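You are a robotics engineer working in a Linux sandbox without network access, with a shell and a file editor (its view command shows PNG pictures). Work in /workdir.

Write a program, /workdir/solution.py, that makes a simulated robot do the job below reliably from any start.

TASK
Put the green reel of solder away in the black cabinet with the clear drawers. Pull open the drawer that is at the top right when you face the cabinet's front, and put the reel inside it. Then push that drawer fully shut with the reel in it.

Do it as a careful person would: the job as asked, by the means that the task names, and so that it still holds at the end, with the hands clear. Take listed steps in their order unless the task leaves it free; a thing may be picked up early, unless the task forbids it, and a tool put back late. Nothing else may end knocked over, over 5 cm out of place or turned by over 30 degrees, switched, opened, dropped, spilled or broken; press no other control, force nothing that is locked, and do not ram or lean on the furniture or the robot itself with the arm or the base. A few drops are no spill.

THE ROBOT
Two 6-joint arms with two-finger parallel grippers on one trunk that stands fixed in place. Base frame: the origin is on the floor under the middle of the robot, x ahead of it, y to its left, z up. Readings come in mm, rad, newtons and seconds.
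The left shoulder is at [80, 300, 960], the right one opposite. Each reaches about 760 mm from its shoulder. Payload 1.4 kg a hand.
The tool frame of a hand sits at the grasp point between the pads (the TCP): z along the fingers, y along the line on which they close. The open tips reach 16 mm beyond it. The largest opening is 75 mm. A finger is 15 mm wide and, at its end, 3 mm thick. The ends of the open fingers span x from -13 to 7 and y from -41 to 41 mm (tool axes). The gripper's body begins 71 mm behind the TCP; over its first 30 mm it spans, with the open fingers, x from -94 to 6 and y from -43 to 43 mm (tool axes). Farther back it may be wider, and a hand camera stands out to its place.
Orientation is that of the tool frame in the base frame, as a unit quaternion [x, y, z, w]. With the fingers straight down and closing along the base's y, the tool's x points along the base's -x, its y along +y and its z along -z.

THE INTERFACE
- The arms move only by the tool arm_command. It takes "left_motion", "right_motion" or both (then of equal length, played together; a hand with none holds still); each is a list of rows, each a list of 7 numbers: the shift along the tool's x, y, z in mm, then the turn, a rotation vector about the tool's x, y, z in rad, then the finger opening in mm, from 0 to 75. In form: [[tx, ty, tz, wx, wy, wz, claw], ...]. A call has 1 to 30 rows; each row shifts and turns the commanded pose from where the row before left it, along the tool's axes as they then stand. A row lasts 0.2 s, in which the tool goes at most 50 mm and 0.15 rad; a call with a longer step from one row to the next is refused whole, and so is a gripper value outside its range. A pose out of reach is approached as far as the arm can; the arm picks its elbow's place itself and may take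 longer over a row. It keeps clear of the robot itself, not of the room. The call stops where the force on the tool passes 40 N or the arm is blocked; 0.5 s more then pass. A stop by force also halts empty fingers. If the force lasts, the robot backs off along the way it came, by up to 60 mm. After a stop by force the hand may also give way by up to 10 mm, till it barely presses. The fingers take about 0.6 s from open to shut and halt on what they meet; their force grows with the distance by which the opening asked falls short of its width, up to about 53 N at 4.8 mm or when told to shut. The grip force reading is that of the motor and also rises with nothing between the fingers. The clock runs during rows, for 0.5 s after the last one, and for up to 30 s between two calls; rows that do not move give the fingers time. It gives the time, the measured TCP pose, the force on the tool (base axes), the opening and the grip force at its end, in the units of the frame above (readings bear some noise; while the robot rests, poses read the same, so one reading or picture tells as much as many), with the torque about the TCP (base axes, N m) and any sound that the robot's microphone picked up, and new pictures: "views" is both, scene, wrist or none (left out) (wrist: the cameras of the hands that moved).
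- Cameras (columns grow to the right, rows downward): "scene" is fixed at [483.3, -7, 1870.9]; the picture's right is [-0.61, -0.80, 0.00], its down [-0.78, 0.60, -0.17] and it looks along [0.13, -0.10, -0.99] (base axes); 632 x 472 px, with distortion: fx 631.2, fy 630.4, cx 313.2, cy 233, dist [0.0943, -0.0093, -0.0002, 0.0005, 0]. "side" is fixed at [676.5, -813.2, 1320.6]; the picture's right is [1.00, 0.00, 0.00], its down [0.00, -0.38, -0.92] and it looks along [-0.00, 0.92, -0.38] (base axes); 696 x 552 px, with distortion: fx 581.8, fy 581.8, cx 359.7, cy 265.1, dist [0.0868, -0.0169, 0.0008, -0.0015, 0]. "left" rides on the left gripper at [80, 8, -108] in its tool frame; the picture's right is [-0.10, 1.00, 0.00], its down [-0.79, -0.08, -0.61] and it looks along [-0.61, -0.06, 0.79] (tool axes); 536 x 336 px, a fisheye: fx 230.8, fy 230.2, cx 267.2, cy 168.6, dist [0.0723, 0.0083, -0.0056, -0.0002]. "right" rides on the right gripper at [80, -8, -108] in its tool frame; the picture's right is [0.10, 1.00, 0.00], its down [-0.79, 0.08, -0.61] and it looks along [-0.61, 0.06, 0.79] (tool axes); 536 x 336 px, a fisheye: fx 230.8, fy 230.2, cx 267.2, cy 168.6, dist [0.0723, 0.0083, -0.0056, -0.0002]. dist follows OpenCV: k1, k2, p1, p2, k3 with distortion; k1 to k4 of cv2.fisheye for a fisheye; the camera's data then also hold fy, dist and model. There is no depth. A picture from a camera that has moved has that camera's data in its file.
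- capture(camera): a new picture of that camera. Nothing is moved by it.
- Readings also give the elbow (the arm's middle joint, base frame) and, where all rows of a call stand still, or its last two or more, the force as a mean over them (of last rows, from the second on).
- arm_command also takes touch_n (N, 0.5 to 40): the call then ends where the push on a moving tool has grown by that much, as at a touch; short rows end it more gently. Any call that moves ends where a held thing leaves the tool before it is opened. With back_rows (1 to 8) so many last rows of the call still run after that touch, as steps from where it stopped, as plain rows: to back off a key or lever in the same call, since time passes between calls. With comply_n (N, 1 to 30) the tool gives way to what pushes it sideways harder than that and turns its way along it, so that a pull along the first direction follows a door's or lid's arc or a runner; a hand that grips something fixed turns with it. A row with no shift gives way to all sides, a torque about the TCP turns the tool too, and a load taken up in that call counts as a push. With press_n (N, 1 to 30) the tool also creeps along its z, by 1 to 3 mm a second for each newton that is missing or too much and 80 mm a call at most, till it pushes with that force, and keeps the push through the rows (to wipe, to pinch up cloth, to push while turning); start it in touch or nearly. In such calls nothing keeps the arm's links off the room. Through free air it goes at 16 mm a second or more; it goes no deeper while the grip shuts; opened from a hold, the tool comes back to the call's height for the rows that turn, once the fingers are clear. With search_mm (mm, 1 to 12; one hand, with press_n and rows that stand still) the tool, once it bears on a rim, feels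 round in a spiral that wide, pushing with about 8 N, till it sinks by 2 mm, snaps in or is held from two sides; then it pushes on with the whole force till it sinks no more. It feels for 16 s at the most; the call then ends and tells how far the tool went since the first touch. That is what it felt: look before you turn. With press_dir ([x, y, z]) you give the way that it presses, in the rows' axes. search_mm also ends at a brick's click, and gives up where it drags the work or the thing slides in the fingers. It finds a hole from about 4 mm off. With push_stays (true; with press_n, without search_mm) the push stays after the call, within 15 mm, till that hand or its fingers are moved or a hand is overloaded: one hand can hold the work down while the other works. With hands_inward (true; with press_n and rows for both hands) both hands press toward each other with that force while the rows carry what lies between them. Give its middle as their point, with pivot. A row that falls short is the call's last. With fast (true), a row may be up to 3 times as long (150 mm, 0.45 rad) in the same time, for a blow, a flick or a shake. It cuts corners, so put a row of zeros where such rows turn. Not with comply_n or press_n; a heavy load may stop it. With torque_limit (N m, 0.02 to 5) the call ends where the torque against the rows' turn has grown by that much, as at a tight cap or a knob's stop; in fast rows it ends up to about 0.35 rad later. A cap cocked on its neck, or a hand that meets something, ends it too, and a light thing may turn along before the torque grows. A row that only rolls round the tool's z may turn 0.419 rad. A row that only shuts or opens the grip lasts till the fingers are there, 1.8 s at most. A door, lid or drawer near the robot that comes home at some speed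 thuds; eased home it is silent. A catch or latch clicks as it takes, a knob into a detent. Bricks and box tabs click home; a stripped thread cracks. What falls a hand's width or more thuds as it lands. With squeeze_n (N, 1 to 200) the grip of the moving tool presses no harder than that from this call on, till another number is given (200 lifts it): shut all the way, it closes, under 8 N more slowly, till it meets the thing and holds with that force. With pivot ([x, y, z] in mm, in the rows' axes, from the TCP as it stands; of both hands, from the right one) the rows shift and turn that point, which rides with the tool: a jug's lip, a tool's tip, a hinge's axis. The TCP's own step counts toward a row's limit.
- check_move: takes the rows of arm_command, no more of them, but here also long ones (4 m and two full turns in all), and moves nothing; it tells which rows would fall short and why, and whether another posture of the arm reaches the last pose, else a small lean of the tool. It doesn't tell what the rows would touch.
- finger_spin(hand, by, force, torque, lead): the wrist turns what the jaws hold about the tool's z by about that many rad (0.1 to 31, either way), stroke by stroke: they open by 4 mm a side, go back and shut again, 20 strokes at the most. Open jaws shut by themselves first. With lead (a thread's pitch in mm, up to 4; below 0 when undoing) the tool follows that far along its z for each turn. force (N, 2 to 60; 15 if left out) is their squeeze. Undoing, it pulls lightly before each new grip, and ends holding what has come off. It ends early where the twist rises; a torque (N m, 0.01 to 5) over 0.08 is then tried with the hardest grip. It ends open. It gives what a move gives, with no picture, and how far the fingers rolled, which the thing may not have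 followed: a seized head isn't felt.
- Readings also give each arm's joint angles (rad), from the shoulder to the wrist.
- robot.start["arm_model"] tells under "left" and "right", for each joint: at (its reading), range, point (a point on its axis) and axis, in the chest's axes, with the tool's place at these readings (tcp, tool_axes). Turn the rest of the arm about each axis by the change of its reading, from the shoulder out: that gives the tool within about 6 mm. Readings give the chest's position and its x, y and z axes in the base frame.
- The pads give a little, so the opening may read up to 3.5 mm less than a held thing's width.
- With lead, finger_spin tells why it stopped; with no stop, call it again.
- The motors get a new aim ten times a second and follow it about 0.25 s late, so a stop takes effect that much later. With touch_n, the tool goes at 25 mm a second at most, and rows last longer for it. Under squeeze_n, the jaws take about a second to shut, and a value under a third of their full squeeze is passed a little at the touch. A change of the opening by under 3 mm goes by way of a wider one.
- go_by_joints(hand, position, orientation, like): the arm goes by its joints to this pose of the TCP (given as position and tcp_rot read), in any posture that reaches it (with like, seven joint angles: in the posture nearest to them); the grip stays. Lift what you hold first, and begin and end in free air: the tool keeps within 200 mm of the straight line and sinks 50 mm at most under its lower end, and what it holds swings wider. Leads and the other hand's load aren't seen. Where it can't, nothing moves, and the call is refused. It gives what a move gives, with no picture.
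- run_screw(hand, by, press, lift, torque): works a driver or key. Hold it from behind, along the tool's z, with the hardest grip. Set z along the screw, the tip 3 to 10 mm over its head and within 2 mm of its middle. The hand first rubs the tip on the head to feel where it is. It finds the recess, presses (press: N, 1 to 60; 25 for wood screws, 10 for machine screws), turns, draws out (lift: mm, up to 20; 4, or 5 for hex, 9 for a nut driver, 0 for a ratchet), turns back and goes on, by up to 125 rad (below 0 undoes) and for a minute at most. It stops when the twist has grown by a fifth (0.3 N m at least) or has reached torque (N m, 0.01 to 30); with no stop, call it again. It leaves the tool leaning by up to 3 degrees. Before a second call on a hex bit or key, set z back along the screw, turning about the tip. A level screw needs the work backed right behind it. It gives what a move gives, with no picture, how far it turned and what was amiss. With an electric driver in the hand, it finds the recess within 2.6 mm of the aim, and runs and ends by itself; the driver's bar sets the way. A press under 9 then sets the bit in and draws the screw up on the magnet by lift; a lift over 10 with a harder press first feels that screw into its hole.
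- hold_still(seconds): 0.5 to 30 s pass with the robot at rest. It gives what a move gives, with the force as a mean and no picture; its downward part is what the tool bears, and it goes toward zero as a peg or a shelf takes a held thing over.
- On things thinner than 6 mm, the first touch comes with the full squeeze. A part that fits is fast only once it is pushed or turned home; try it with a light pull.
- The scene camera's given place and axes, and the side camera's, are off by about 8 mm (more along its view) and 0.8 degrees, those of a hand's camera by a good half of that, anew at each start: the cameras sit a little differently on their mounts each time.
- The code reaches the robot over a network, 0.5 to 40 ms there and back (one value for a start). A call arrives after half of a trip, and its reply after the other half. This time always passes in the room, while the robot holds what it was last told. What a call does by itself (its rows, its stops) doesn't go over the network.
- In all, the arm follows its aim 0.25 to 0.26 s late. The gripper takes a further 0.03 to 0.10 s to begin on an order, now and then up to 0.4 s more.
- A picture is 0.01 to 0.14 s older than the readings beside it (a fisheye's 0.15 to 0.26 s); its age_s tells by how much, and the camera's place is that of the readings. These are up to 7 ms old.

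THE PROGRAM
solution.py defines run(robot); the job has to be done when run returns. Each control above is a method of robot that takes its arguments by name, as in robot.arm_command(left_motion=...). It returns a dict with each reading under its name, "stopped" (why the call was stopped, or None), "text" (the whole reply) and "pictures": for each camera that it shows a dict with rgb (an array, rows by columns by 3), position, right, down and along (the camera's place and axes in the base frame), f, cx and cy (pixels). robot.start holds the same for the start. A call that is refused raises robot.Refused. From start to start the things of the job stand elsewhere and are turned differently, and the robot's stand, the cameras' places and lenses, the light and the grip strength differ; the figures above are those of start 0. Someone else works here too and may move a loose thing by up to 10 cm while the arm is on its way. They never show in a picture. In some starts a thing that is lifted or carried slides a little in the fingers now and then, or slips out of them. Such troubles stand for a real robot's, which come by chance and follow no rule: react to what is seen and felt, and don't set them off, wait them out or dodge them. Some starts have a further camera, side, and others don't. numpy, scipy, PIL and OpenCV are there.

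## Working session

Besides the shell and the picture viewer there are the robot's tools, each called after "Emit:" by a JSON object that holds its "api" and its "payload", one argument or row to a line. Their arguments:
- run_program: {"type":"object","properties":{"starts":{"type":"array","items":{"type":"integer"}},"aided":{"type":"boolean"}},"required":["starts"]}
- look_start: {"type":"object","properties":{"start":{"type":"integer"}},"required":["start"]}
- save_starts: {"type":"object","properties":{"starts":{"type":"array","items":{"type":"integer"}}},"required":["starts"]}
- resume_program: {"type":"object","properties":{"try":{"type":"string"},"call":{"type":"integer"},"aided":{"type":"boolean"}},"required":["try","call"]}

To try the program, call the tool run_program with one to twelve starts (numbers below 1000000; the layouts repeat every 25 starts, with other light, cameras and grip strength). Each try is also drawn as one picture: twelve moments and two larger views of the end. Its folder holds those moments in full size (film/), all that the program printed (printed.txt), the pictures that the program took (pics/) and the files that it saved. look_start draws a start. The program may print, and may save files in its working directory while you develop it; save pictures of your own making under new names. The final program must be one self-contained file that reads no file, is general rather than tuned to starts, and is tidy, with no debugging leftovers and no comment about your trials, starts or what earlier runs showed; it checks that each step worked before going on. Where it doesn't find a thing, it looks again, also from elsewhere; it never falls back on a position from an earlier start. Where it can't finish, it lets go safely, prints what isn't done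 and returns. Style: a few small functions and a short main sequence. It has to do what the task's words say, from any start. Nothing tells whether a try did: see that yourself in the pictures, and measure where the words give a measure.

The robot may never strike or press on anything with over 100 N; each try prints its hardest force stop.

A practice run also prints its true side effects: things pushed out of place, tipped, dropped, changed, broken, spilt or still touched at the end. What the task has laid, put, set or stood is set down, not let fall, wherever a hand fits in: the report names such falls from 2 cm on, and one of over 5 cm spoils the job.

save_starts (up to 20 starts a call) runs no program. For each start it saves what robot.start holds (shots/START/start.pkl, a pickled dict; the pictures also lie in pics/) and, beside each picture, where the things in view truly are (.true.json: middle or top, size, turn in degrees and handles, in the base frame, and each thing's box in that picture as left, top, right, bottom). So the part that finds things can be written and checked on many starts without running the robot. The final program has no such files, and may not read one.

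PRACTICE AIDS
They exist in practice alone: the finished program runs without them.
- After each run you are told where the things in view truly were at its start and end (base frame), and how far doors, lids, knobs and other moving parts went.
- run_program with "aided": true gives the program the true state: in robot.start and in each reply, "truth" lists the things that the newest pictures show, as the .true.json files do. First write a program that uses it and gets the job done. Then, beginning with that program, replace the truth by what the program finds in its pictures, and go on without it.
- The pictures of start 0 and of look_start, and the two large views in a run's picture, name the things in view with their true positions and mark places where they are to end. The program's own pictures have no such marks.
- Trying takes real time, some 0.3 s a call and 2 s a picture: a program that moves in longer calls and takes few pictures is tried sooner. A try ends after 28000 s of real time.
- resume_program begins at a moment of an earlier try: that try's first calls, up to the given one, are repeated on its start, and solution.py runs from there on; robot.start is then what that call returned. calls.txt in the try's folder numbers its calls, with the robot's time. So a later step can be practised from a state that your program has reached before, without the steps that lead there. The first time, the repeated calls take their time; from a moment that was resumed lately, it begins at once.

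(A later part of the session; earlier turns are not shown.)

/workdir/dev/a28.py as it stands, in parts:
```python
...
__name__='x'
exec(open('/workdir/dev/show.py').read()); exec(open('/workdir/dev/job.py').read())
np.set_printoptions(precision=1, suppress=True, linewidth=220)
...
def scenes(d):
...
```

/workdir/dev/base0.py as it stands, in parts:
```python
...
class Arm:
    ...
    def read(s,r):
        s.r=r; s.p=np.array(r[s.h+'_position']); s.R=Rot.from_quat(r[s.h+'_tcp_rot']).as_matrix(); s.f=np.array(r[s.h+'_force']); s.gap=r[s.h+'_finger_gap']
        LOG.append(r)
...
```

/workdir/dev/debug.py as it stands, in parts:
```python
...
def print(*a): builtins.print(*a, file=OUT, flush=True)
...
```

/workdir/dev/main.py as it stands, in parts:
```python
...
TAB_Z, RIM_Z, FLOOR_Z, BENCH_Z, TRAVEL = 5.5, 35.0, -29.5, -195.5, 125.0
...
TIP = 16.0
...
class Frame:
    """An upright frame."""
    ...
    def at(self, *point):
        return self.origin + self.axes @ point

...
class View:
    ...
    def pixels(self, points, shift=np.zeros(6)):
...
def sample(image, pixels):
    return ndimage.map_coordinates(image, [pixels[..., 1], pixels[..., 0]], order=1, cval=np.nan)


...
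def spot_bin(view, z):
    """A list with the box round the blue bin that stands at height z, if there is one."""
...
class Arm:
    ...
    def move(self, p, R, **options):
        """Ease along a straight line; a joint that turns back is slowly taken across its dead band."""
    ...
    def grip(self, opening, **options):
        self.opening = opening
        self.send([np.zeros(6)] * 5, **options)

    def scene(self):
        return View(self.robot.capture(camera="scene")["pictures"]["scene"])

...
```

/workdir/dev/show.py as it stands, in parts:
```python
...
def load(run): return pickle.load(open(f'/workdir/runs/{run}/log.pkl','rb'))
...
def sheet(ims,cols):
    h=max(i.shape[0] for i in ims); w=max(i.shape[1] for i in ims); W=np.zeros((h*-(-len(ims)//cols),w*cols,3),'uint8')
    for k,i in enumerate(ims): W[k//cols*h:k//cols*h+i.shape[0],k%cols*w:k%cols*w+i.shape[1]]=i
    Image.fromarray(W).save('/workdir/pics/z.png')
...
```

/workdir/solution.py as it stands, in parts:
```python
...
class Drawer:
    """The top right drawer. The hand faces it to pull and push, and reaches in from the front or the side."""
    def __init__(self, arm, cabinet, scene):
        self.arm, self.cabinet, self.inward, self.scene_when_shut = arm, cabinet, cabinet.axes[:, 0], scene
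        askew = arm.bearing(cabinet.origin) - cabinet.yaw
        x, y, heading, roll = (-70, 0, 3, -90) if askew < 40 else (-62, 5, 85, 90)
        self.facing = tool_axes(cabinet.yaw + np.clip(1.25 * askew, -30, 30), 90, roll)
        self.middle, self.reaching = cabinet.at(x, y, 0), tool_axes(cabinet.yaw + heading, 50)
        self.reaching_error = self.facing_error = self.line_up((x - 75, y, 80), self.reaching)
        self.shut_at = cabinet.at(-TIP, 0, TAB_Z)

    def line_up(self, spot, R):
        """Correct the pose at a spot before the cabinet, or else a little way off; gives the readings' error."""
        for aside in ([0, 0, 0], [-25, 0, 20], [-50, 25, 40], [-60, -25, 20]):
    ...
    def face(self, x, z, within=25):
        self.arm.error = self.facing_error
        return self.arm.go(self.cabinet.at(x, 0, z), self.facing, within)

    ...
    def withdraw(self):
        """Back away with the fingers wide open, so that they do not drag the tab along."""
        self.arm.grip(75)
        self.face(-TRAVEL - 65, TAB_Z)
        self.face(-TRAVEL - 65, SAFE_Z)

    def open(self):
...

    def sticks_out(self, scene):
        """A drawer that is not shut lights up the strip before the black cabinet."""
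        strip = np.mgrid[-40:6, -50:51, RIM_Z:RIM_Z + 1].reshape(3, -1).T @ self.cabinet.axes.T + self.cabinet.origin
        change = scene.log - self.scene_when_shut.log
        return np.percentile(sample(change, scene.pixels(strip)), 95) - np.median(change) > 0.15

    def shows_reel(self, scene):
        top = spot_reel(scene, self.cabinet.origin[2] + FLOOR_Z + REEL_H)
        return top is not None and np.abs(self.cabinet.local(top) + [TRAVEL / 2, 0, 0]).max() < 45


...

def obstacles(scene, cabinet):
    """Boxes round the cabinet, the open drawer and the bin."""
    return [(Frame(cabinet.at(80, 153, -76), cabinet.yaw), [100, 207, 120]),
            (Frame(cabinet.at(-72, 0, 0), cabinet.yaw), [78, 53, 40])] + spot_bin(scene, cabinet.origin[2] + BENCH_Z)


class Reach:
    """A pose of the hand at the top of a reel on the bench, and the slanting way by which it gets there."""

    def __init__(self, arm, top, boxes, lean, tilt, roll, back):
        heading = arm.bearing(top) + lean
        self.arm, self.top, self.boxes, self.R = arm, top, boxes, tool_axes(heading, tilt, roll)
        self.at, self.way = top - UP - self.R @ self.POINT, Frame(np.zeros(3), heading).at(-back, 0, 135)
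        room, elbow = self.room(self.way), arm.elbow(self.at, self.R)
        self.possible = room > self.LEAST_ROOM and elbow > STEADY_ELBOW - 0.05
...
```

```bash
cd /workdir && for d in runs/02[3-7]_*; do echo "$d $(grep -c PUSHED $d/out.txt) clicks: $(grep click $d/out.txt | sed 's/.*| \([-0-9.]*\) .*/\1/' | tr '\n' ' ')"; done; for d in runs/026_start24 runs/024_start1 runs/024_start17; do grep -B9 -A3 -m1 -E 'FELT True \[-(1|2)[0-9]\.' $d/out.txt | cut -c1-170; grep -B12 PUSHED $d/out.txt | cut -c1-170; done; python3 - <<'P'
import pickle
L=pickle.load(open('/workdir/runs/026_start24/log.pkl','rb'))
for r in L:
    if 'click' in r.get('text',''): print({k:v for k,v in r.items() if k not in('pictures','truth','kw')})
P
```

```text
runs/023_start10 1 clicks: -0.0 
runs/023_start13 1 clicks: 0.0 
runs/023_start14 1 clicks: -0.0 
runs/023_start15 1 clicks: 0.2 
runs/023_start36 1 clicks: 0.0 
runs/024_start0 1 clicks: 0.1 
runs/024_start1 1 clicks: 0.3 
runs/024_start13 3 clicks: -0.0 
runs/024_start17 1 clicks: -0.0 
runs/024_start18 1 clicks: -0.0 
runs/024_start19 1 clicks: -0.0 
runs/024_start21 1 clicks: 0.9 
runs/024_start24 3 clicks: 0.0 
runs/025_start24 2 clicks: -0.0 0.0 
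runs/026_start24 1 clicks: 0.4 
runs/027_start13 1 clicks: 0.0 
 t20.8 p [ 629.9  -47.9 1012. ] [ 2. 53.] e40 miss [-1.6  1.   2.7] lag [-0.3  0.5  0.5 -0.7 -0.7 -0.4] f [-6. -2. -2.] gap 69.6 | 0.0 ([687, -187, 754], 0) 
locate 6 True 0.75 0.76 shift [-4.7 -4.  -3.7] offset [-16.1  30.3   5.1] twist [ 0.8 -2.   0.7] p [ 625.2  -51.8 1008.2]
 t29.5 p [ 611.2  -49.7 1037.9] [24. 90.] e106 miss [-0.3 -0.9 -1.4] lag [-0.   0.5  0.6 -0.2 -0.1 -0.5] f [-0.  1.  2.] gap 74.9 | 0.0 ([687, -187, 754], 0) 
 t33.5 p [647.2 -48.6 953.8] [24. 90.] e98 miss [ 0.7  0.3 -0.5] lag [-0.1  0.6 -0.2 -0.8 -0.4  0.1] f [-4. -1.  3.] gap 74.9 | 0.0 ([687, -187, 754], 0) 
locate 10 True 0.56 0.58 shift [-9.9 -7.2  4.8] offset [-25.9  23.1   9.9] twist [-0.  -3.5  1. ] p [637.4 -55.8 958.6]
 t38.3 p [707.  -48.6 937.8] [24. 91.] e73 miss [0.4 0.4 3. ] lag [-0.1  0.9 -0.4  0.8 -0.1  0.6] f [-6. -1.  2.] gap 43.9 | 0.0 ([687, -187, 754], 0) 
 t41.5 p [746.4 -49.1 935.1] [24. 90.] e53 miss [-0.2 -0.   0.3] lag [-0.1  0.7 -0.4  0.5 -0.2  0.1] f [-8. -3.  2.] gap 43.9 | 0.0 ([687, -187, 754], 0) 
 t43.3 p [747.1 -48.8 935.8] [24. 90.] e53 miss [-5.3  0.3  0.7] lag [0. 0. 0. 0. 0. 0.] f [ 8.  3. -1.] gap 43.9 | 0.0 ([687, -187, 754], 0) stopped in row 6 (right hand
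 t44.1 p [747.1 -48.8 935.3] [24. 90.] e53 miss [-5.3  0.3  0.2] lag [0. 0. 0. 0. 0. 0.] f [ 4.  2. -1.] gap 43.9 | 0.0 ([687, -187, 754], 0) 
FELT True [-24.    2.7   6. ] [24.1 90.1] e53 False
 t45.8 p [746.9 -48.7 935.8] [24. 90.] e53 miss [-5.5  0.4  0.7] lag [ 0.   0.  -0.1  0.4  0.   0. ] f [ 1.  1. -0.] gap 2.3 | -0.0 ([687, -187, 754], 0) 
 t50.0 p [632.9 -48.5 935.1] [24. 90.] e99 miss [ 0.8  0.1 -0.2] lag [ 0.1 -0.7  0.5 -0.6  0.4  0.2] f [ 5.  2. -1.] gap 2.3 | 112.4 ([687, -187, 754], 0) 
 t52.4 p [626.3 -48.1 934.9] [24. 90.] e100 miss [-0.6  0.4 -0.2] lag [ 0.1 -0.5  0.3 -0.8  0.6  0.4] f [ 3.  1. -1.] gap 2.3 | 118.9 ([687, -187, 754], 0) 
 t399.4 p [606.2 -47.4 936.3] [24. 90.] e106 miss [-0.4  1.4  1.5] lag [-0.2  0.8 -0.4  0.6 -0.5  0.2] f [-4. -2.  2.] gap 43.6 | 122.2 ([717, -73, 920], 0) 
 t403.8 p [734.1 -47.8 937.4] [24. 90.] e60 miss [-1.   1.   2.1] lag [-0.3  1.  -0.9  1.1 -0.3 -0.4] f [-8. -2.  2.] gap 43.6 | 23.4 ([816, -73, 920], 0) 
 t406.2 p [740.6 -47.6 937.1] [24. 90.] e57 miss [ 0.5  0.2 -0.3] lag [-0.2  0.9 -0.6  0.3 -0.2 -0.2] f [-8. -4.  1.] gap 43.6 | 16.9 ([822, -73, 920], 0) 
 t408.6 p [746.6 -47.5 937.4] [24. 90.] e53 miss [0.  0.3 0. ] lag [-0.3  1.  -0.7  0.1 -0.1 -0.1] f [-8. -2.  2.] gap 43.6 | 11.3 ([828, -73, 920], 0) 
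 t410.9 p [752.  -47.4 937.3] [24. 90.] e50 miss [-0.6  0.4 -0.1] lag [-0.3  1.1 -0.8  0.3 -0.1 -0.1] f [-8. -3.  3.] gap 43.6 | 6.2 ([833, -73, 920], 0) 
 t413.3 p [758.1 -47.9 937.6] [24. 90.] e45 miss [ 0.1 -0.1  0.2] lag [-0.4  1.  -0.7  0.4 -0.3 -0.2] f [-8. -2.  1.] gap 43.6 | 0.4 ([839, -73, 920], 0) heard: click 
 t415.3 p [758.4 -47.5 937.8] [24. 90.] e45 miss [-5.7  0.4  0.4] lag [0. 0. 0. 0. 0. 0.] f [-4. -2.  1.] gap 43.5 | -0.0 ([839, -73, 920], 0) stopped in row 7 (right han
 t416.0 p [758.4 -47.5 937.8] [24. 90.] e45 miss [-5.7  0.4  0.4] lag [0. 0. 0. 0. 0. 0.] f [-5.  0.  1.] gap 43.5 | -0.0 ([839, -73, 920], 0) 
FELT True [-12.7   4.    8.5] [23.7 90.3] e45 False
 t417.8 p [756.4 -47.7 927.7] [24. 89.] e46 miss [-7.7  0.2 -9.7] lag [ 0.   0.1 -1.2 -0.3  0.1 -0.2] f [-9. -2.  0.] gap 74.6 | -0.0 ([839, -73, 920], 0) 
 t422.6 p [591.8 -49.7 940. ] [24. 91.] e110 miss [ 5.2 -1.   5.2] lag [ 0.6 -0.6  0.3 -1.2  1.1 -0.1] f [ 4.  1. -2.] gap 74.7 | -0.0 ([839, -73, 920], 0) 
 t426.6 p [ 585.2  -48.5 1040.8] [24. 91.] e109 miss [-1.4  0.2  1.5] lag [ 0.  -0.7 -0.8  1.1 -0.   0.1] f [-0. -1. -2.] gap 74.7 | -0.0 ([839, -73, 920], 0) 
PUSHED True
 t162.3 p [ 600.1 -167.5 1043. ] [13. 90.] e123 miss [-0.3 -2.6 -1.8] lag [ 0.4  1.  -0.8 -0.8  0.1 -0.6] f [-4. -2.  1.] gap 44.9 | 118.8 ([719, -171, 920], 0) 
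 t166.5 p [ 601.3 -164.5  941. ] [13. 90.] e126 miss [0.9 0.4 0.7] lag [ 0.2  0.5 -0.1 -0.4  0.3  0.2] f [-3. -2.  3.] gap 44.9 | 118.8 ([719, -171, 920], 0) 
 t169.2 p [ 620.5 -163.3  940.5] [13. 90.] e121 miss [0.1 1.6 0.2] lag [-0.4  0.4 -0.2  0.8 -0.7  0.3] f [-4. -2.  2.] gap 44.9 | 118.8 ([719, -171, 920], 0) 
 t173.8 p [ 763.8 -164.   943.3] [13. 90.] e75 miss [-0.  -0.4  1.7] lag [-0.   1.  -0.6  0.4 -0.1  0.4] f [-7. -1.  2.] gap 44.9 | 11.6 ([826, -171, 920], 0) 
 t176.2 p [ 769.5 -163.8  943.2] [13. 90.] e73 miss [-0.3  0.2 -0.1] lag [-0.2  0.9 -0.5  0.6 -0.4  0.5] f [-7. -2.  2.] gap 44.9 | 5.7 ([832, -171, 920], 0) 
 t178.6 p [ 775.4 -163.7  943.3] [13. 90.] e70 miss [-0.1  0.3  0. ] lag [-0.1  1.1 -0.8  0.6 -0.   0.3] f [-8. -1.  2.] gap 44.9 | 0.3 ([837, -171, 920], 0) heard: click
 t180.6 p [ 775.8 -163.2  943.8] [13. 90.] e70 miss [-5.6  0.8  0.5] lag [0. 0. 0. 0. 0. 0.] f [ 1.  1. -1.] gap 44.9 | -0.0 ([837, -171, 920], 0) stopped in row 7 (right
 t181.3 p [ 775.8 -163.2  943.8] [13. 90.] e70 miss [-5.6  0.8  0.5] lag [ 0.   0.  -0.1  0.   0.   0. ] f [ 1.  2. -1.] gap 44.9 | -0.0 ([837, -171, 920], 0) 
FELT True [-8.7  3.2  9. ] [12.6 89.9] e70 False
 t183.0 p [ 774.9 -162.8  933.4] [13. 88.] e70 miss [-6.5  1.2 -9.9] lag [ 0.  -0.3 -0.4 -1.   0.1 -0.2] f [ 1.  1. -1.] gap 75.0 | -0.0 ([837, -171, 920], 0) 
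 t187.9 p [ 601.7 -168.1  948.7] [14. 91.] e126 miss [ 1.3 -3.2  8.4] lag [ 0.8 -0.2 -0.1 -1.   1.4 -0.6] f [ 3.  1. -2.] gap 75.1 | 0.2 ([837, -171, 920], 0) 
 t191.8 p [ 600.5 -164.3 1043.7] [13. 90.] e123 miss [ 0.1  0.6 -1.1] lag [ 0.  -1.1 -0.6  1.1  0.3  0.2] f [ 0. -2. -3.] gap 75.1 | 0.2 ([837, -171, 920], 0) 
PUSHED True
 t33.9 p [614.5  -8.1 970.6] [-14.  90.] e97 miss [-0.9  1.   1.7] lag [-0.3  0.9 -0.4 -0.3 -0.3 -0.1] f [-4. -2.  2.] gap 74.7 | 0.0 ([559, -111, 754], 0) 
locate 10 True 0.29 0.31 shift [-1.9 -2.2 -3.9] offset [-9.1 15.8  2.2] twist [-4.1  2.2 -0.5] p [612.6 -10.3 966.6]
 t38.4 p [658.5 -51.2 949.1] [-14.  90.] e92 miss [ 0.2 -0.1 -0.2] lag [-0.1  0.8 -0.3 -1.  -0.2 -0.5] f [-5. -1.  2.] gap 43.9 | 0.0 ([559, -111, 754], 0) 
 t41.5 p [687.6 -78.8 948.9] [-15.  90.] e87 miss [ 0.7  0.2 -0.4] lag [-0.1  0.7 -0.3  0.2 -0.4 -0.2] f [-8. -3.  3.] gap 43.9 | 0.0 ([559, -111, 754], 0) 
 t43.9 p [691.2 -82.3 948.1] [-14.  90.] e87 miss [-0.7  0.7 -0.8] lag [-0.2  0.6 -0.6  0.8 -0.1  0.3] f [-4. -2.  2.] gap 43.9 | 0.0 ([559, -111, 754], 0) 
 t46.2 p [696.1 -86.3 949.9] [-14.  90.] e85 miss [0.6 0.2 1. ] lag [-0.   0.3 -0.4  1.3  0.3  0.4] f [-4. -1.  2.] gap 43.9 | 0.0 ([559, -111, 754], 0) 
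 t48.5 p [698. -87. 947.] [-14.  90.] e85 miss [-2.   3.9 -1.9] lag [-0.5  0.6 -0.7  1.1  0.2  0.6] f [-7. -1.  1.] gap 43.9 | -0.0 ([559, -111, 754], 0) 
 t50.7 p [698.2 -85.4 946.9] [-14.  90.] e85 miss [-3.1  6.8 -2. ] lag [0. 0. 0. 0. 0. 0.] f [ 0. -1. -1.] gap 43.9 | -0.0 ([559, -111, 754], 0) stopped in row 8 (right h
 t51.4 p [698.2 -85.4 946.9] [-14.  90.] e85 miss [-3.1  6.8 -2. ] lag [0. 0. 0. 0. 0. 0.] f [-0. -0. -1.] gap 43.9 | -0.0 ([559, -111, 754], 0) 
FELT True [-12.3   6.4   3.1] [-13.6  89.8] e85 False
 t53.3 p [698.4 -85.2 951.2] [-13.  91.] e85 miss [-2.9  7.   2.3] lag [0.  0.  0.  1.  0.1 0.5] f [-0.  0.  0.] gap 2.7 | 0.0 ([559, -111, 754], 0) 
 t57.5 p [618.9  -3.2 951.1] [-13.  90.] e96 miss [3.  1.8 4.2] lag [ 0.4 -0.5  1.1 -0.1  1.5  0.7] f [ 4.  1. -0.] gap 2.7 | 111.2 ([559, -111, 754], 0) 
 t59.8 p [614.9   1.1 951. ] [-14.  90.] e96 miss [ 0.3  0.1 -0.1] lag [ 0.6 -0.3  0.   0.4  2.1  0.4] f [-1. -2.  0.] gap 2.6 | 117.1 ([559, -111, 754], 0) 
 t170.8 p [572.2  33.  949.1] [-14.  90.] e100 miss [-0.2  0.2 -0.2] lag [ 0.1  0.9 -0.3 -1.2 -0.2 -0.2] f [-3. -3.  1.] gap 43.6 | 121.5 ([675, -76, 920], 0) 
 t173.5 p [585.1  19.5 948.7] [-14.  90.] e100 miss [-1.7  0.7 -0.6] lag [-0.3  0.6 -0.7 -0.1 -0.3 -0.1] f [-3. -2.  3.] gap 43.6 | 121.5 ([675, -76, 920], 0) 
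 t178.1 p [689.6 -74.1 947.6] [-14.  90.] e86 miss [-0.   2.9  0.7] lag [-0.2  0.8 -0.3  0.3 -0.   0.7] f [-6. -2.  2.] gap 43.6 | 14.6 ([750, -151, 920], 0) 
 t180.4 p [694.3 -78.2 947. ] [-14.  90.] e85 miss [ 0.4  0.1 -0.6] lag [-0.2  0.9 -0.3  0.   0.3  0.3] f [-6. -1.  3.] gap 43.6 | 8.7 ([754, -155, 920], 0) 
 t182.8 p [698.3 -82.7 946.3] [-14.  90.] e84 miss [-0.  -0.1 -1.3] lag [-0.1  0.7 -0.2 -0.1  0.6 -0.3] f [-6. -2.  2.] gap 43.6 | 2.4 ([758, -160, 920], 0) 
 t185.1 p [700.5 -84.3 946.5] [-14.  90.] e84 miss [-2.1  2.5 -1.1] lag [-0.4  0.7 -0.7  0.4  0.5 -0.4] f [-7. -2.  2.] gap 43.6 | -0.0 ([760, -161, 920], 0) heard: click
 t186.9 p [701.1 -82.  947.1] [-14.  90.] e83 miss [-3.5  6.7 -0.5] lag [0. 0. 0. 0. 0. 0.] f [1. 0. 0.] gap 43.6 | -0.0 ([760, -161, 920], 0) stopped in row 6 (right han
 t187.6 p [701.1 -82.  947. ] [-14.  90.] e83 miss [-3.5  6.7 -0.6] lag [0. 0. 0. 0. 0. 0.] f [1. 1. 0.] gap 43.6 | -0.0 ([760, -161, 920], 0) 
FELT True [-12.6  10.8   3.2] [-13.8  90. ] e83 False
 t189.5 p [700.3 -81.9 950.6] [-14.  91.] e83 miss [-4.3  6.8  3. ] lag [ 0.   0.  -0.2  1.1 -0.1  0.2] f [-1.  1.  0.] gap 74.3 | -0.0 ([760, -161, 920], 0) 
 t194.3 p [573.4  30.  942.4] [-14.  89.] e100 miss [ 1.  -2.8 -6.9] lag [ 0.4 -0.9 -0.1 -0.2  0.4 -0.7] f [ 3.  2. -2.] gap 74.3 | -0.0 ([760, -161, 920], 0) 
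 t198.5 p [ 573.6   34.4 1054.1] [-15.  90.] e96 miss [1.2 1.6 0.3] lag [-0.1 -1.1  0.5 -0.6 -0.3  0.2] f [ 4.  2. -3.] gap 74.3 | -0.0 ([760, -161, 920], 0) 
PUSHED True
{'stopped': None, 'text': "time: 413.3\nleft_position: [396.2, 300.0, 885.9]\nleft_tcp_rot: [0.001, 1.0, -0.004, -0.001]\nleft_force: [-1.1, -0.8, -0.5]\nleft_torque: [0.02, -0.01, 0.01]\nleft_finger_gap: 74.7\nleft_grasp_force: 0.2\nleft_joint angles: [-0.003, 0.464, 0.0, 1.627, 1.051, 1.564, -0.005]\nleft_elbow: [197.8, 299.8, 1194.6]\nright_position: [784.0, -71.0, 927.7]\nright_tcp_rot: [0.601, -0.407, 0.372, -0.579]\nright_force: [-8.2, -2.2, 1.0]\nright_torque: [0.03, -0.02, -0.03]\nright_finger_gap: 43.6\nright_grasp_force: 0.1\nright_joint angles: [0.353, 1.34, 0.0, 0.789, -0.504, 1.52, -1.55]\nright_elbow: [319.1, -207.4, 1020.0]\nright joints allow a turn about the tool's z of: [3.491, -0.349]\nchest position: [-0.0, -0.2, 960.2]\nchest axes: [[1.0, 0.0, 0.0], [0.0, 1.0, 0.0], [0.0, 0.0, 1.0]]\nheard: click", 'time': 413.3, 'left_position': [396.2, 300.0, 885.9], 'left_tcp_rot': [0.001, 1.0, -0.004, -0.001], 'left_force': [-1.1, -0.8, -0.5], 'left_torque': [0.02, -0.01, 0.01], 'left_finger_gap': 74.7, 'left_grasp_force': 0.2, 'left_joint angles': [-0.003, 0.464, 0.0, 1.627, 1.051, 1.564, -0.005], 'left_elbow': [197.8, 299.8, 1194.6], 'right_position': [784.0, -71.0, 927.7], 'right_tcp_rot': [0.601, -0.407, 0.372, -0.579], 'right_force': [-8.2, -2.2, 1.0], 'right_torque': [0.03, -0.02, -0.03], 'right_finger_gap': 43.6, 'right_grasp_force': 0.1, 'right_joint angles': [0.353, 1.34, 0.0, 0.789, -0.504, 1.52, -1.55], 'right_elbow': [319.1, -207.4, 1020.0], "right joints allow a turn about the tool's z of": [3.491, -0.349], 'chest position': [-0.0, -0.2, 960.2], 'chest axes': [[1.0, 0.0, 0.0], [0.0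, 1.0, 0.0], [0.0, 0.0, 1.0]], 'heard': 'click', 'call': 'arm_command'}
```

```bash
cd /workdir && python3 - <<'P'
s=open('dev/job.py').read()

s=s.replace('''        """Back away with the fingers wide open, so that they do not drag the tab along."""
        self.arm.grip(75)
        self.face(-TRAVEL - 65, TAB_Z)
''','''        """Back away; once off the front, the fingers open wide so as not to drag the tab along."""
        self.arm.grip(54)
        self.arm.move(self.arm.p - 15 * self.inward, self.facing)
        self.arm.opening = 75
        self.face(-TRAVEL - 65, TAB_Z)
''')
s=s.replace('''        self.shut_at = cabinet.at(-TIP, 0, TAB_Z)

''','''        self.shut_at = cabinet.at(-TIP, 0, TAB_Z)
        self.box_when_open = Frame(cabinet.at(-72, 0, 0), cabinet.yaw), [78, 53, 40]

''')
old=s[s.index("    def sticks_out(self, scene):"):s.index("    def shows_reel(self, scene):")]
s=s.replace(old,'''    def at_rim(self, scene, image, length, width):
        """The fixed camera's image over a strip before the cabinet, by the mm from its outer end."""
        x, y = np.mgrid[-length:6, -width // 2:width // 2]
        return sample(image, scene.pixels(np.dstack([x, y, 0 * x + RIM_Z]) @ self.cabinet.axes.T + self.cabinet.origin))

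    def sticks_out(self, scene):
        """A drawer that is not shut lights up the strip before the black cabinet."""
        change = scene.log - self.scene_when_shut.log
        return np.percentile(self.at_rim(scene, change, 40, 100), 95) - np.median(change) > 0.15

    def stands_open(self, scene):
        """The front's bright rim lies across the far end of the drawer's way."""
        line = np.median(self.at_rim(scene, scene.log, TRAVEL + 15, 60), 1)
        return np.argmax((line[5:-5] - np.maximum(line[:-10], line[10:]))[:60]) < 25

''')
old=s[s.index("def obstacles("):s.index("class Reach:")]
s=s.replace(old,'''def obstacles(scene, cabinet):
    """Boxes round the cabinet and the bin."""
    return [(Frame(cabinet.at(80, 153, -76), cabinet.yaw), [100, 207, 120])] + spot_bin(scene, cabinet.origin[2] + BENCH_Z)


''')
open('dev/job.py','w').write(s)
P
cat > dev/a30.py <<'P'
import sys; sys.argv[0]='x'
exec(open('/workdir/dev/a28.py').read())
for d in sorted(sum((glob.glob('runs/'+a) for a in sys.argv[1:]),[])):
    cab,S=scenes(d); seen=set(); D=Drawer.__new__(Drawer); D.cabinet=cab; D.scene_when_shut=S[0][1]; row=''
    for i,v,o,e in S[1:]:
        key=(round(o/5),e is not None and e[2]>-100)
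        if key in seen: continue
        seen.add(key)
        line = np.median(D.at_rim(v, v.log, 140, 60), 1); r=(line[5:-5] - np.maximum(line[:-10], line[10:])); 
        row+=f' | {o:.0f}: {D.sticks_out(v):d} {r[:25].max():.2f}'
    print(d[5:],row)
P
sed -i 's/self.at_rim(scene, scene.log, TRAVEL + 15, 60)/self.at_rim(scene, scene.log, 140, 60)/' dev/job.py; python3 dev/a30.py '027_*' '024_*' '023_*' '022_*' '015_*'; grep -h -m1 PLAN runs/02[234]_*/out.txt
```

```text
015_start10  | 124: 1 0.17 | 124: 1 0.22
015_start2  | 125: 1 0.20 | 120: 1 0.22
015_start5  | 125: 1 0.23 | 118: 1 0.29
015_start7  | 124: 1 0.18 | 120: 1 0.19
015_start8  | 125: 1 0.02 | 120: 1 0.04
015_start9  | 125: 1 0.15 | 121: 1 0.28
022_start10  | 124: 1 0.24 | 121: 1 0.25 | -0: 0 0.00
022_start12  | 124: 1 0.40 | 121: 1 0.39 | -0: 0 0.02
022_start13  | 125: 1 0.33 | 122: 1 0.34 | 68: 1 0.00
022_start14  | 125: 1 0.29 | 119: 1 0.31 | -0: 0 0.00
022_start15  | 125: 1 0.09 | 124: 1 0.09 | 12: 1 0.00
022_start16  | 123: 1 0.24 | 120: 1 0.33 | -0: 0 0.00
022_start26  | 124: 1 0.17 | 122: 1 0.16 | -0: 0 0.01
022_start36  | 125: 1 0.20 | 122: 1 0.20 | -0: 0 0.00
023_start10  | 124: 1 0.25 | 123: 1 0.25 | -0: 0 0.00
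023_start13  | 124: 1 0.34 | 124: 1 0.33 | -0: 0 0.00
023_start14  | 124: 1 0.27 | 122: 1 0.34 | -0: 0 0.00
023_start15  | 124: 1 0.10 | 122: 1 0.09 | -0: 0 0.00
023_start36  | 124: 1 0.20 | 122: 1 0.21 | -0: 0 0.00
024_start0  | 124: 1 0.24 | 122: 1 0.22 | -0: 0 0.00
024_start1  | 124: 1 0.19 | 119: 1 0.18 | 0: 0 0.00
024_start13  | 125: 1 0.33 | 13: 1 0.00 | 7: 1 0.00 | -0: 0 0.00
024_start17  | 123: 1 0.34 | 122: 1 0.35 | -0: 0 0.00
024_start18  | 124: 1 0.12 | -0: 0 -0.01
024_start19  | 125: 1 0.27 | 125: 1 0.30 | -0: 0 0.00
024_start21  | 124: 1 0.29 | 120: 1 0.30 | -0: 0 0.00
024_start24  | 125: 1 0.18 | 14: 1 -0.01 | 9: 1 0.00 | 0: 0 0.00
027_start13  | 125: 1 0.33 | 62: 1 0.00 | 37: 1 0.00 | 28: 1 -0.02 | 40: 1 -0.00 | -0: 0 -0.00
PLAN (array([38.2, 47. ]), array([-86.4, -68.1, 135. ]), 32, 103)
PLAN (array([35.2, 42. ]), array([-57.2, -40.3, 135. ]), 31, 100)
PLAN (array([60.6, 52. ]), array([ -68.8, -121.9,  135. ]), 21, 38)
PLAN (array([61.5, 52. ]), array([ -66.7, -123.1,  135. ]), 26, 46)
PLAN (array([58.5, 52. ]), array([ -73.1, -119.4,  135. ]), 29, 50)
PLAN (array([23.8, 42. ]), array([-64.1, -28.2, 135. ]), 45, 114)
PLAN (array([46.1, 42. ]), array([ -97.1, -100.8,  135. ]), 10, 41)
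PLAN (array([48.4, 47. ]), array([-73. , -82.3, 135. ]), 9, 52)
PLAN (array([38.2, 47. ]), array([-86.4, -68.1, 135. ]), 32, 101)
PLAN (array([60.6, 52. ]), array([ -68.8, -121.9,  135. ]), 21, 37)
PLAN (array([61.5, 52. ]), array([ -66.7, -123.1,  135. ]), 26, 46)
PLAN (array([58.5, 52. ]), array([ -73.1, -119.4,  135. ]), 29, 49)
PLAN (array([48.4, 47. ]), array([-73. , -82.3, 135. ]), 9, 52)
PLAN (array([33., 47.]), array([-92.3, -59.9, 135. ]), 23, 63)
PLAN (array([38., 52.]), array([-110.3,  -86.2,  135. ]), 11, 68)
PLAN (array([50.6, 52. ]), array([ -88.9, -108.1,  135. ]), 16, 55)
PLAN (array([47.3, 42. ]), array([-47.5, -51.4, 135. ]), 29, 95)
PLAN (array([52.2, 52. ]), array([ -85.8, -110.6,  135. ]), 11, 56)
PLAN (array([45.7, 42. ]), array([-48.9, -50.1, 135. ]), 30, 87)
PLAN (array([47., 52.]), array([ -95.4, -102.5,  135. ]), 17, 54)
PLAN (array([27.9, 52. ]), array([-123.7,  -65.5,  135. ]), 14, 63)
```

```bash
cd /workdir && cat > dev/a30.py <<'P'
import sys; sys.argv[0]='x'
exec(open('/workdir/dev/a28.py').read())
ims=[]
for d in sorted(sum((glob.glob('runs/'+a) for a in sys.argv[1:]),[])):
    cab,S=scenes(d); seen=set(); D=Drawer.__new__(Drawer); D.cabinet=cab; D.scene_when_shut=S[0][1]; row=''
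    for i,v,o,e in S[1:]:
        key=(round(o/5),e is not None and e[2]>-100)
        if key in seen: continue
        seen.add(key); ch=v.log-S[0][1].log; ch-=np.median(ch)
        A=D.at_rim(v, ch, 125, 80)[:20]
        line = np.median(D.at_rim(v, ch, 140, 80), 1)
        row+=f' | {o:.0f}: {np.median(np.abs(A)):.3f} {np.ptp(line[10:32]):.3f}'
        if d.endswith('015_start8'): ims.append(np.dstack([np.clip(128+500*D.at_rim(v,ch,160,140),0,255).astype('uint8')]*3)); ims.append(np.dstack([D.at_rim(v,v.rgb[...,c],160,140).astype('uint8') for c in range(3)]))
    print(d[5:],row)
sheet(ims,4)
P
python3 dev/a30.py '027_*' '024_*' '023_*' '022_*' '015_*'
```

```text
015_start10  | 124: 0.141 0.068 | 124: 0.179 0.098
015_start2  | 125: 0.083 0.439 | 120: 0.064 0.458
015_start5  | 125: 0.115 0.321 | 118: 0.114 0.395
015_start7  | 124: 0.130 0.063 | 120: 0.173 0.250
015_start8  | 125: 0.171 0.236 | 120: 0.109 0.183
015_start9  | 125: 0.167 0.336 | 121: 0.214 0.337
022_start10  | 124: 0.175 0.379 | 121: 0.202 0.379 | -0: 0.002 0.002
022_start12  | 124: 0.234 0.432 | 121: 0.242 0.431 | -0: 0.002 0.002
022_start13  | 125: 0.206 0.411 | 122: 0.210 0.417 | 68: 0.003 0.096
022_start14  | 125: 0.200 0.357 | 119: 0.265 0.730 | -0: 0.003 0.003
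022_start15  | 125: 0.066 0.217 | 124: 0.064 0.205 | 12: 0.003 0.009
022_start16  | 123: 0.105 0.438 | 120: 0.205 0.399 | -0: 0.002 0.002
022_start26  | 124: 0.098 0.307 | 122: 0.115 0.325 | -0: 0.008 0.004
022_start36  | 125: 0.133 0.368 | 122: 0.125 0.318 | -0: 0.003 0.022
023_start10  | 124: 0.173 0.387 | 123: 0.184 0.387 | -0: 0.002 0.002
023_start13  | 124: 0.204 0.415 | 124: 0.206 0.419 | -0: 0.002 0.002
023_start14  | 124: 0.198 0.351 | 122: 0.248 0.599 | -0: 0.002 0.003
023_start15  | 124: 0.067 0.200 | 122: 0.062 0.218 | -0: 0.003 0.005
023_start36  | 124: 0.125 0.361 | 122: 0.129 0.299 | -0: 0.003 0.021
024_start0  | 124: 0.114 0.331 | 122: 0.141 0.330 | -0: 0.003 0.003
024_start1  | 124: 0.098 0.376 | 119: 0.200 0.367 | 0: 0.004 0.004
024_start13  | 125: 0.206 0.408 | 13: 0.005 0.005 | 7: 0.005 0.005 | -0: 0.005 0.006
024_start17  | 123: 0.205 0.408 | 122: 0.213 0.422 | -0: 0.002 0.002
024_start18  | 124: 0.047 0.324 | -0: 0.763 0.699
024_start19  | 125: 0.126 0.445 | 125: 0.151 0.450 | -0: 0.002 0.002
024_start21  | 124: 0.223 0.334 | 120: 0.224 0.341 | -0: 0.002 0.002
024_start24  | 125: 0.064 0.364 | 14: 0.779 0.040 | 9: 0.780 0.043 | 0: 0.778 0.038
027_start13  | 125: 0.217 0.413 | 62: 0.007 0.179 | 37: 0.003 0.177 | 28: 0.111 0.236 | 40: 0.029 0.233 | -0: 0.028 0.236
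```

```bash
cd /workdir && sed -i 's/A=D.at_rim(v, ch, 125, 80)\[:20\]/A=D.at_rim(v, ch, 122, 92)[:24]/; s/{np.median(np.abs(A)):.3f} {np.ptp(line\[10:32\]):.3f}/{np.percentile(np.abs(A),25):.3f} {np.percentile(np.abs(A),33):.3f}/' dev/a30.py && python3 dev/a30.py '027_*' '024_*' '023_*' '022_*' '015_*'
```

```text
015_start10  | 124: 0.116 0.120 | 124: 0.168 0.177
015_start2  | 125: 0.034 0.054 | 120: 0.023 0.037
015_start5  | 125: 0.067 0.082 | 118: 0.068 0.089
015_start7  | 124: 0.104 0.108 | 120: 0.150 0.155
015_start8  | 125: 0.049 0.073 | 120: 0.040 0.057
015_start9  | 125: 0.035 0.077 | 121: 0.111 0.194
022_start10  | 124: 0.115 0.132 | 121: 0.115 0.149 | -0: 0.001 0.001
022_start12  | 124: 0.140 0.181 | 121: 0.139 0.175 | -0: 0.001 0.001
022_start13  | 125: 0.171 0.195 | 122: 0.139 0.171 | 68: 0.001 0.002
022_start14  | 125: 0.096 0.148 | 119: 0.078 0.108 | -0: 0.001 0.001
022_start15  | 125: 0.042 0.046 | 124: 0.041 0.045 | 12: 0.001 0.002
022_start16  | 123: 0.075 0.085 | 120: 0.113 0.144 | -0: 0.001 0.001
022_start26  | 124: 0.053 0.069 | 122: 0.048 0.067 | -0: 0.004 0.005
022_start36  | 125: 0.089 0.110 | 122: 0.079 0.094 | -0: 0.001 0.002
023_start10  | 124: 0.117 0.135 | 123: 0.114 0.139 | -0: 0.001 0.001
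023_start13  | 124: 0.167 0.191 | 124: 0.153 0.184 | -0: 0.001 0.001
023_start14  | 124: 0.092 0.137 | 122: 0.065 0.091 | -0: 0.001 0.001
023_start15  | 124: 0.043 0.046 | 122: 0.041 0.044 | -0: 0.001 0.001
023_start36  | 124: 0.090 0.111 | 122: 0.073 0.089 | -0: 0.001 0.002
024_start0  | 124: 0.063 0.086 | 122: 0.056 0.070 | -0: 0.001 0.002
024_start1  | 124: 0.032 0.056 | 119: 0.045 0.077 | 0: 0.001 0.002
024_start13  | 125: 0.169 0.193 | 13: 0.002 0.003 | 7: 0.002 0.003 | -0: 0.002 0.003
024_start17  | 123: 0.144 0.170 | 122: 0.138 0.175 | -0: 0.001 0.001
024_start18  | 124: 0.016 0.018 | -0: 0.047 0.087
024_start19  | 125: 0.102 0.108 | 125: 0.128 0.140 | -0: 0.001 0.001
024_start21  | 124: 0.198 0.207 | 120: 0.147 0.197 | -0: 0.001 0.001
024_start24  | 125: 0.033 0.038 | 14: 0.081 0.138 | 9: 0.080 0.141 | 0: 0.080 0.140
027_start13  | 125: 0.199 0.213 | 62: 0.002 0.003 | 37: 0.001 0.001 | 28: 0.011 0.027 | 40: 0.013 0.018 | -0: 0.014 0.019
```

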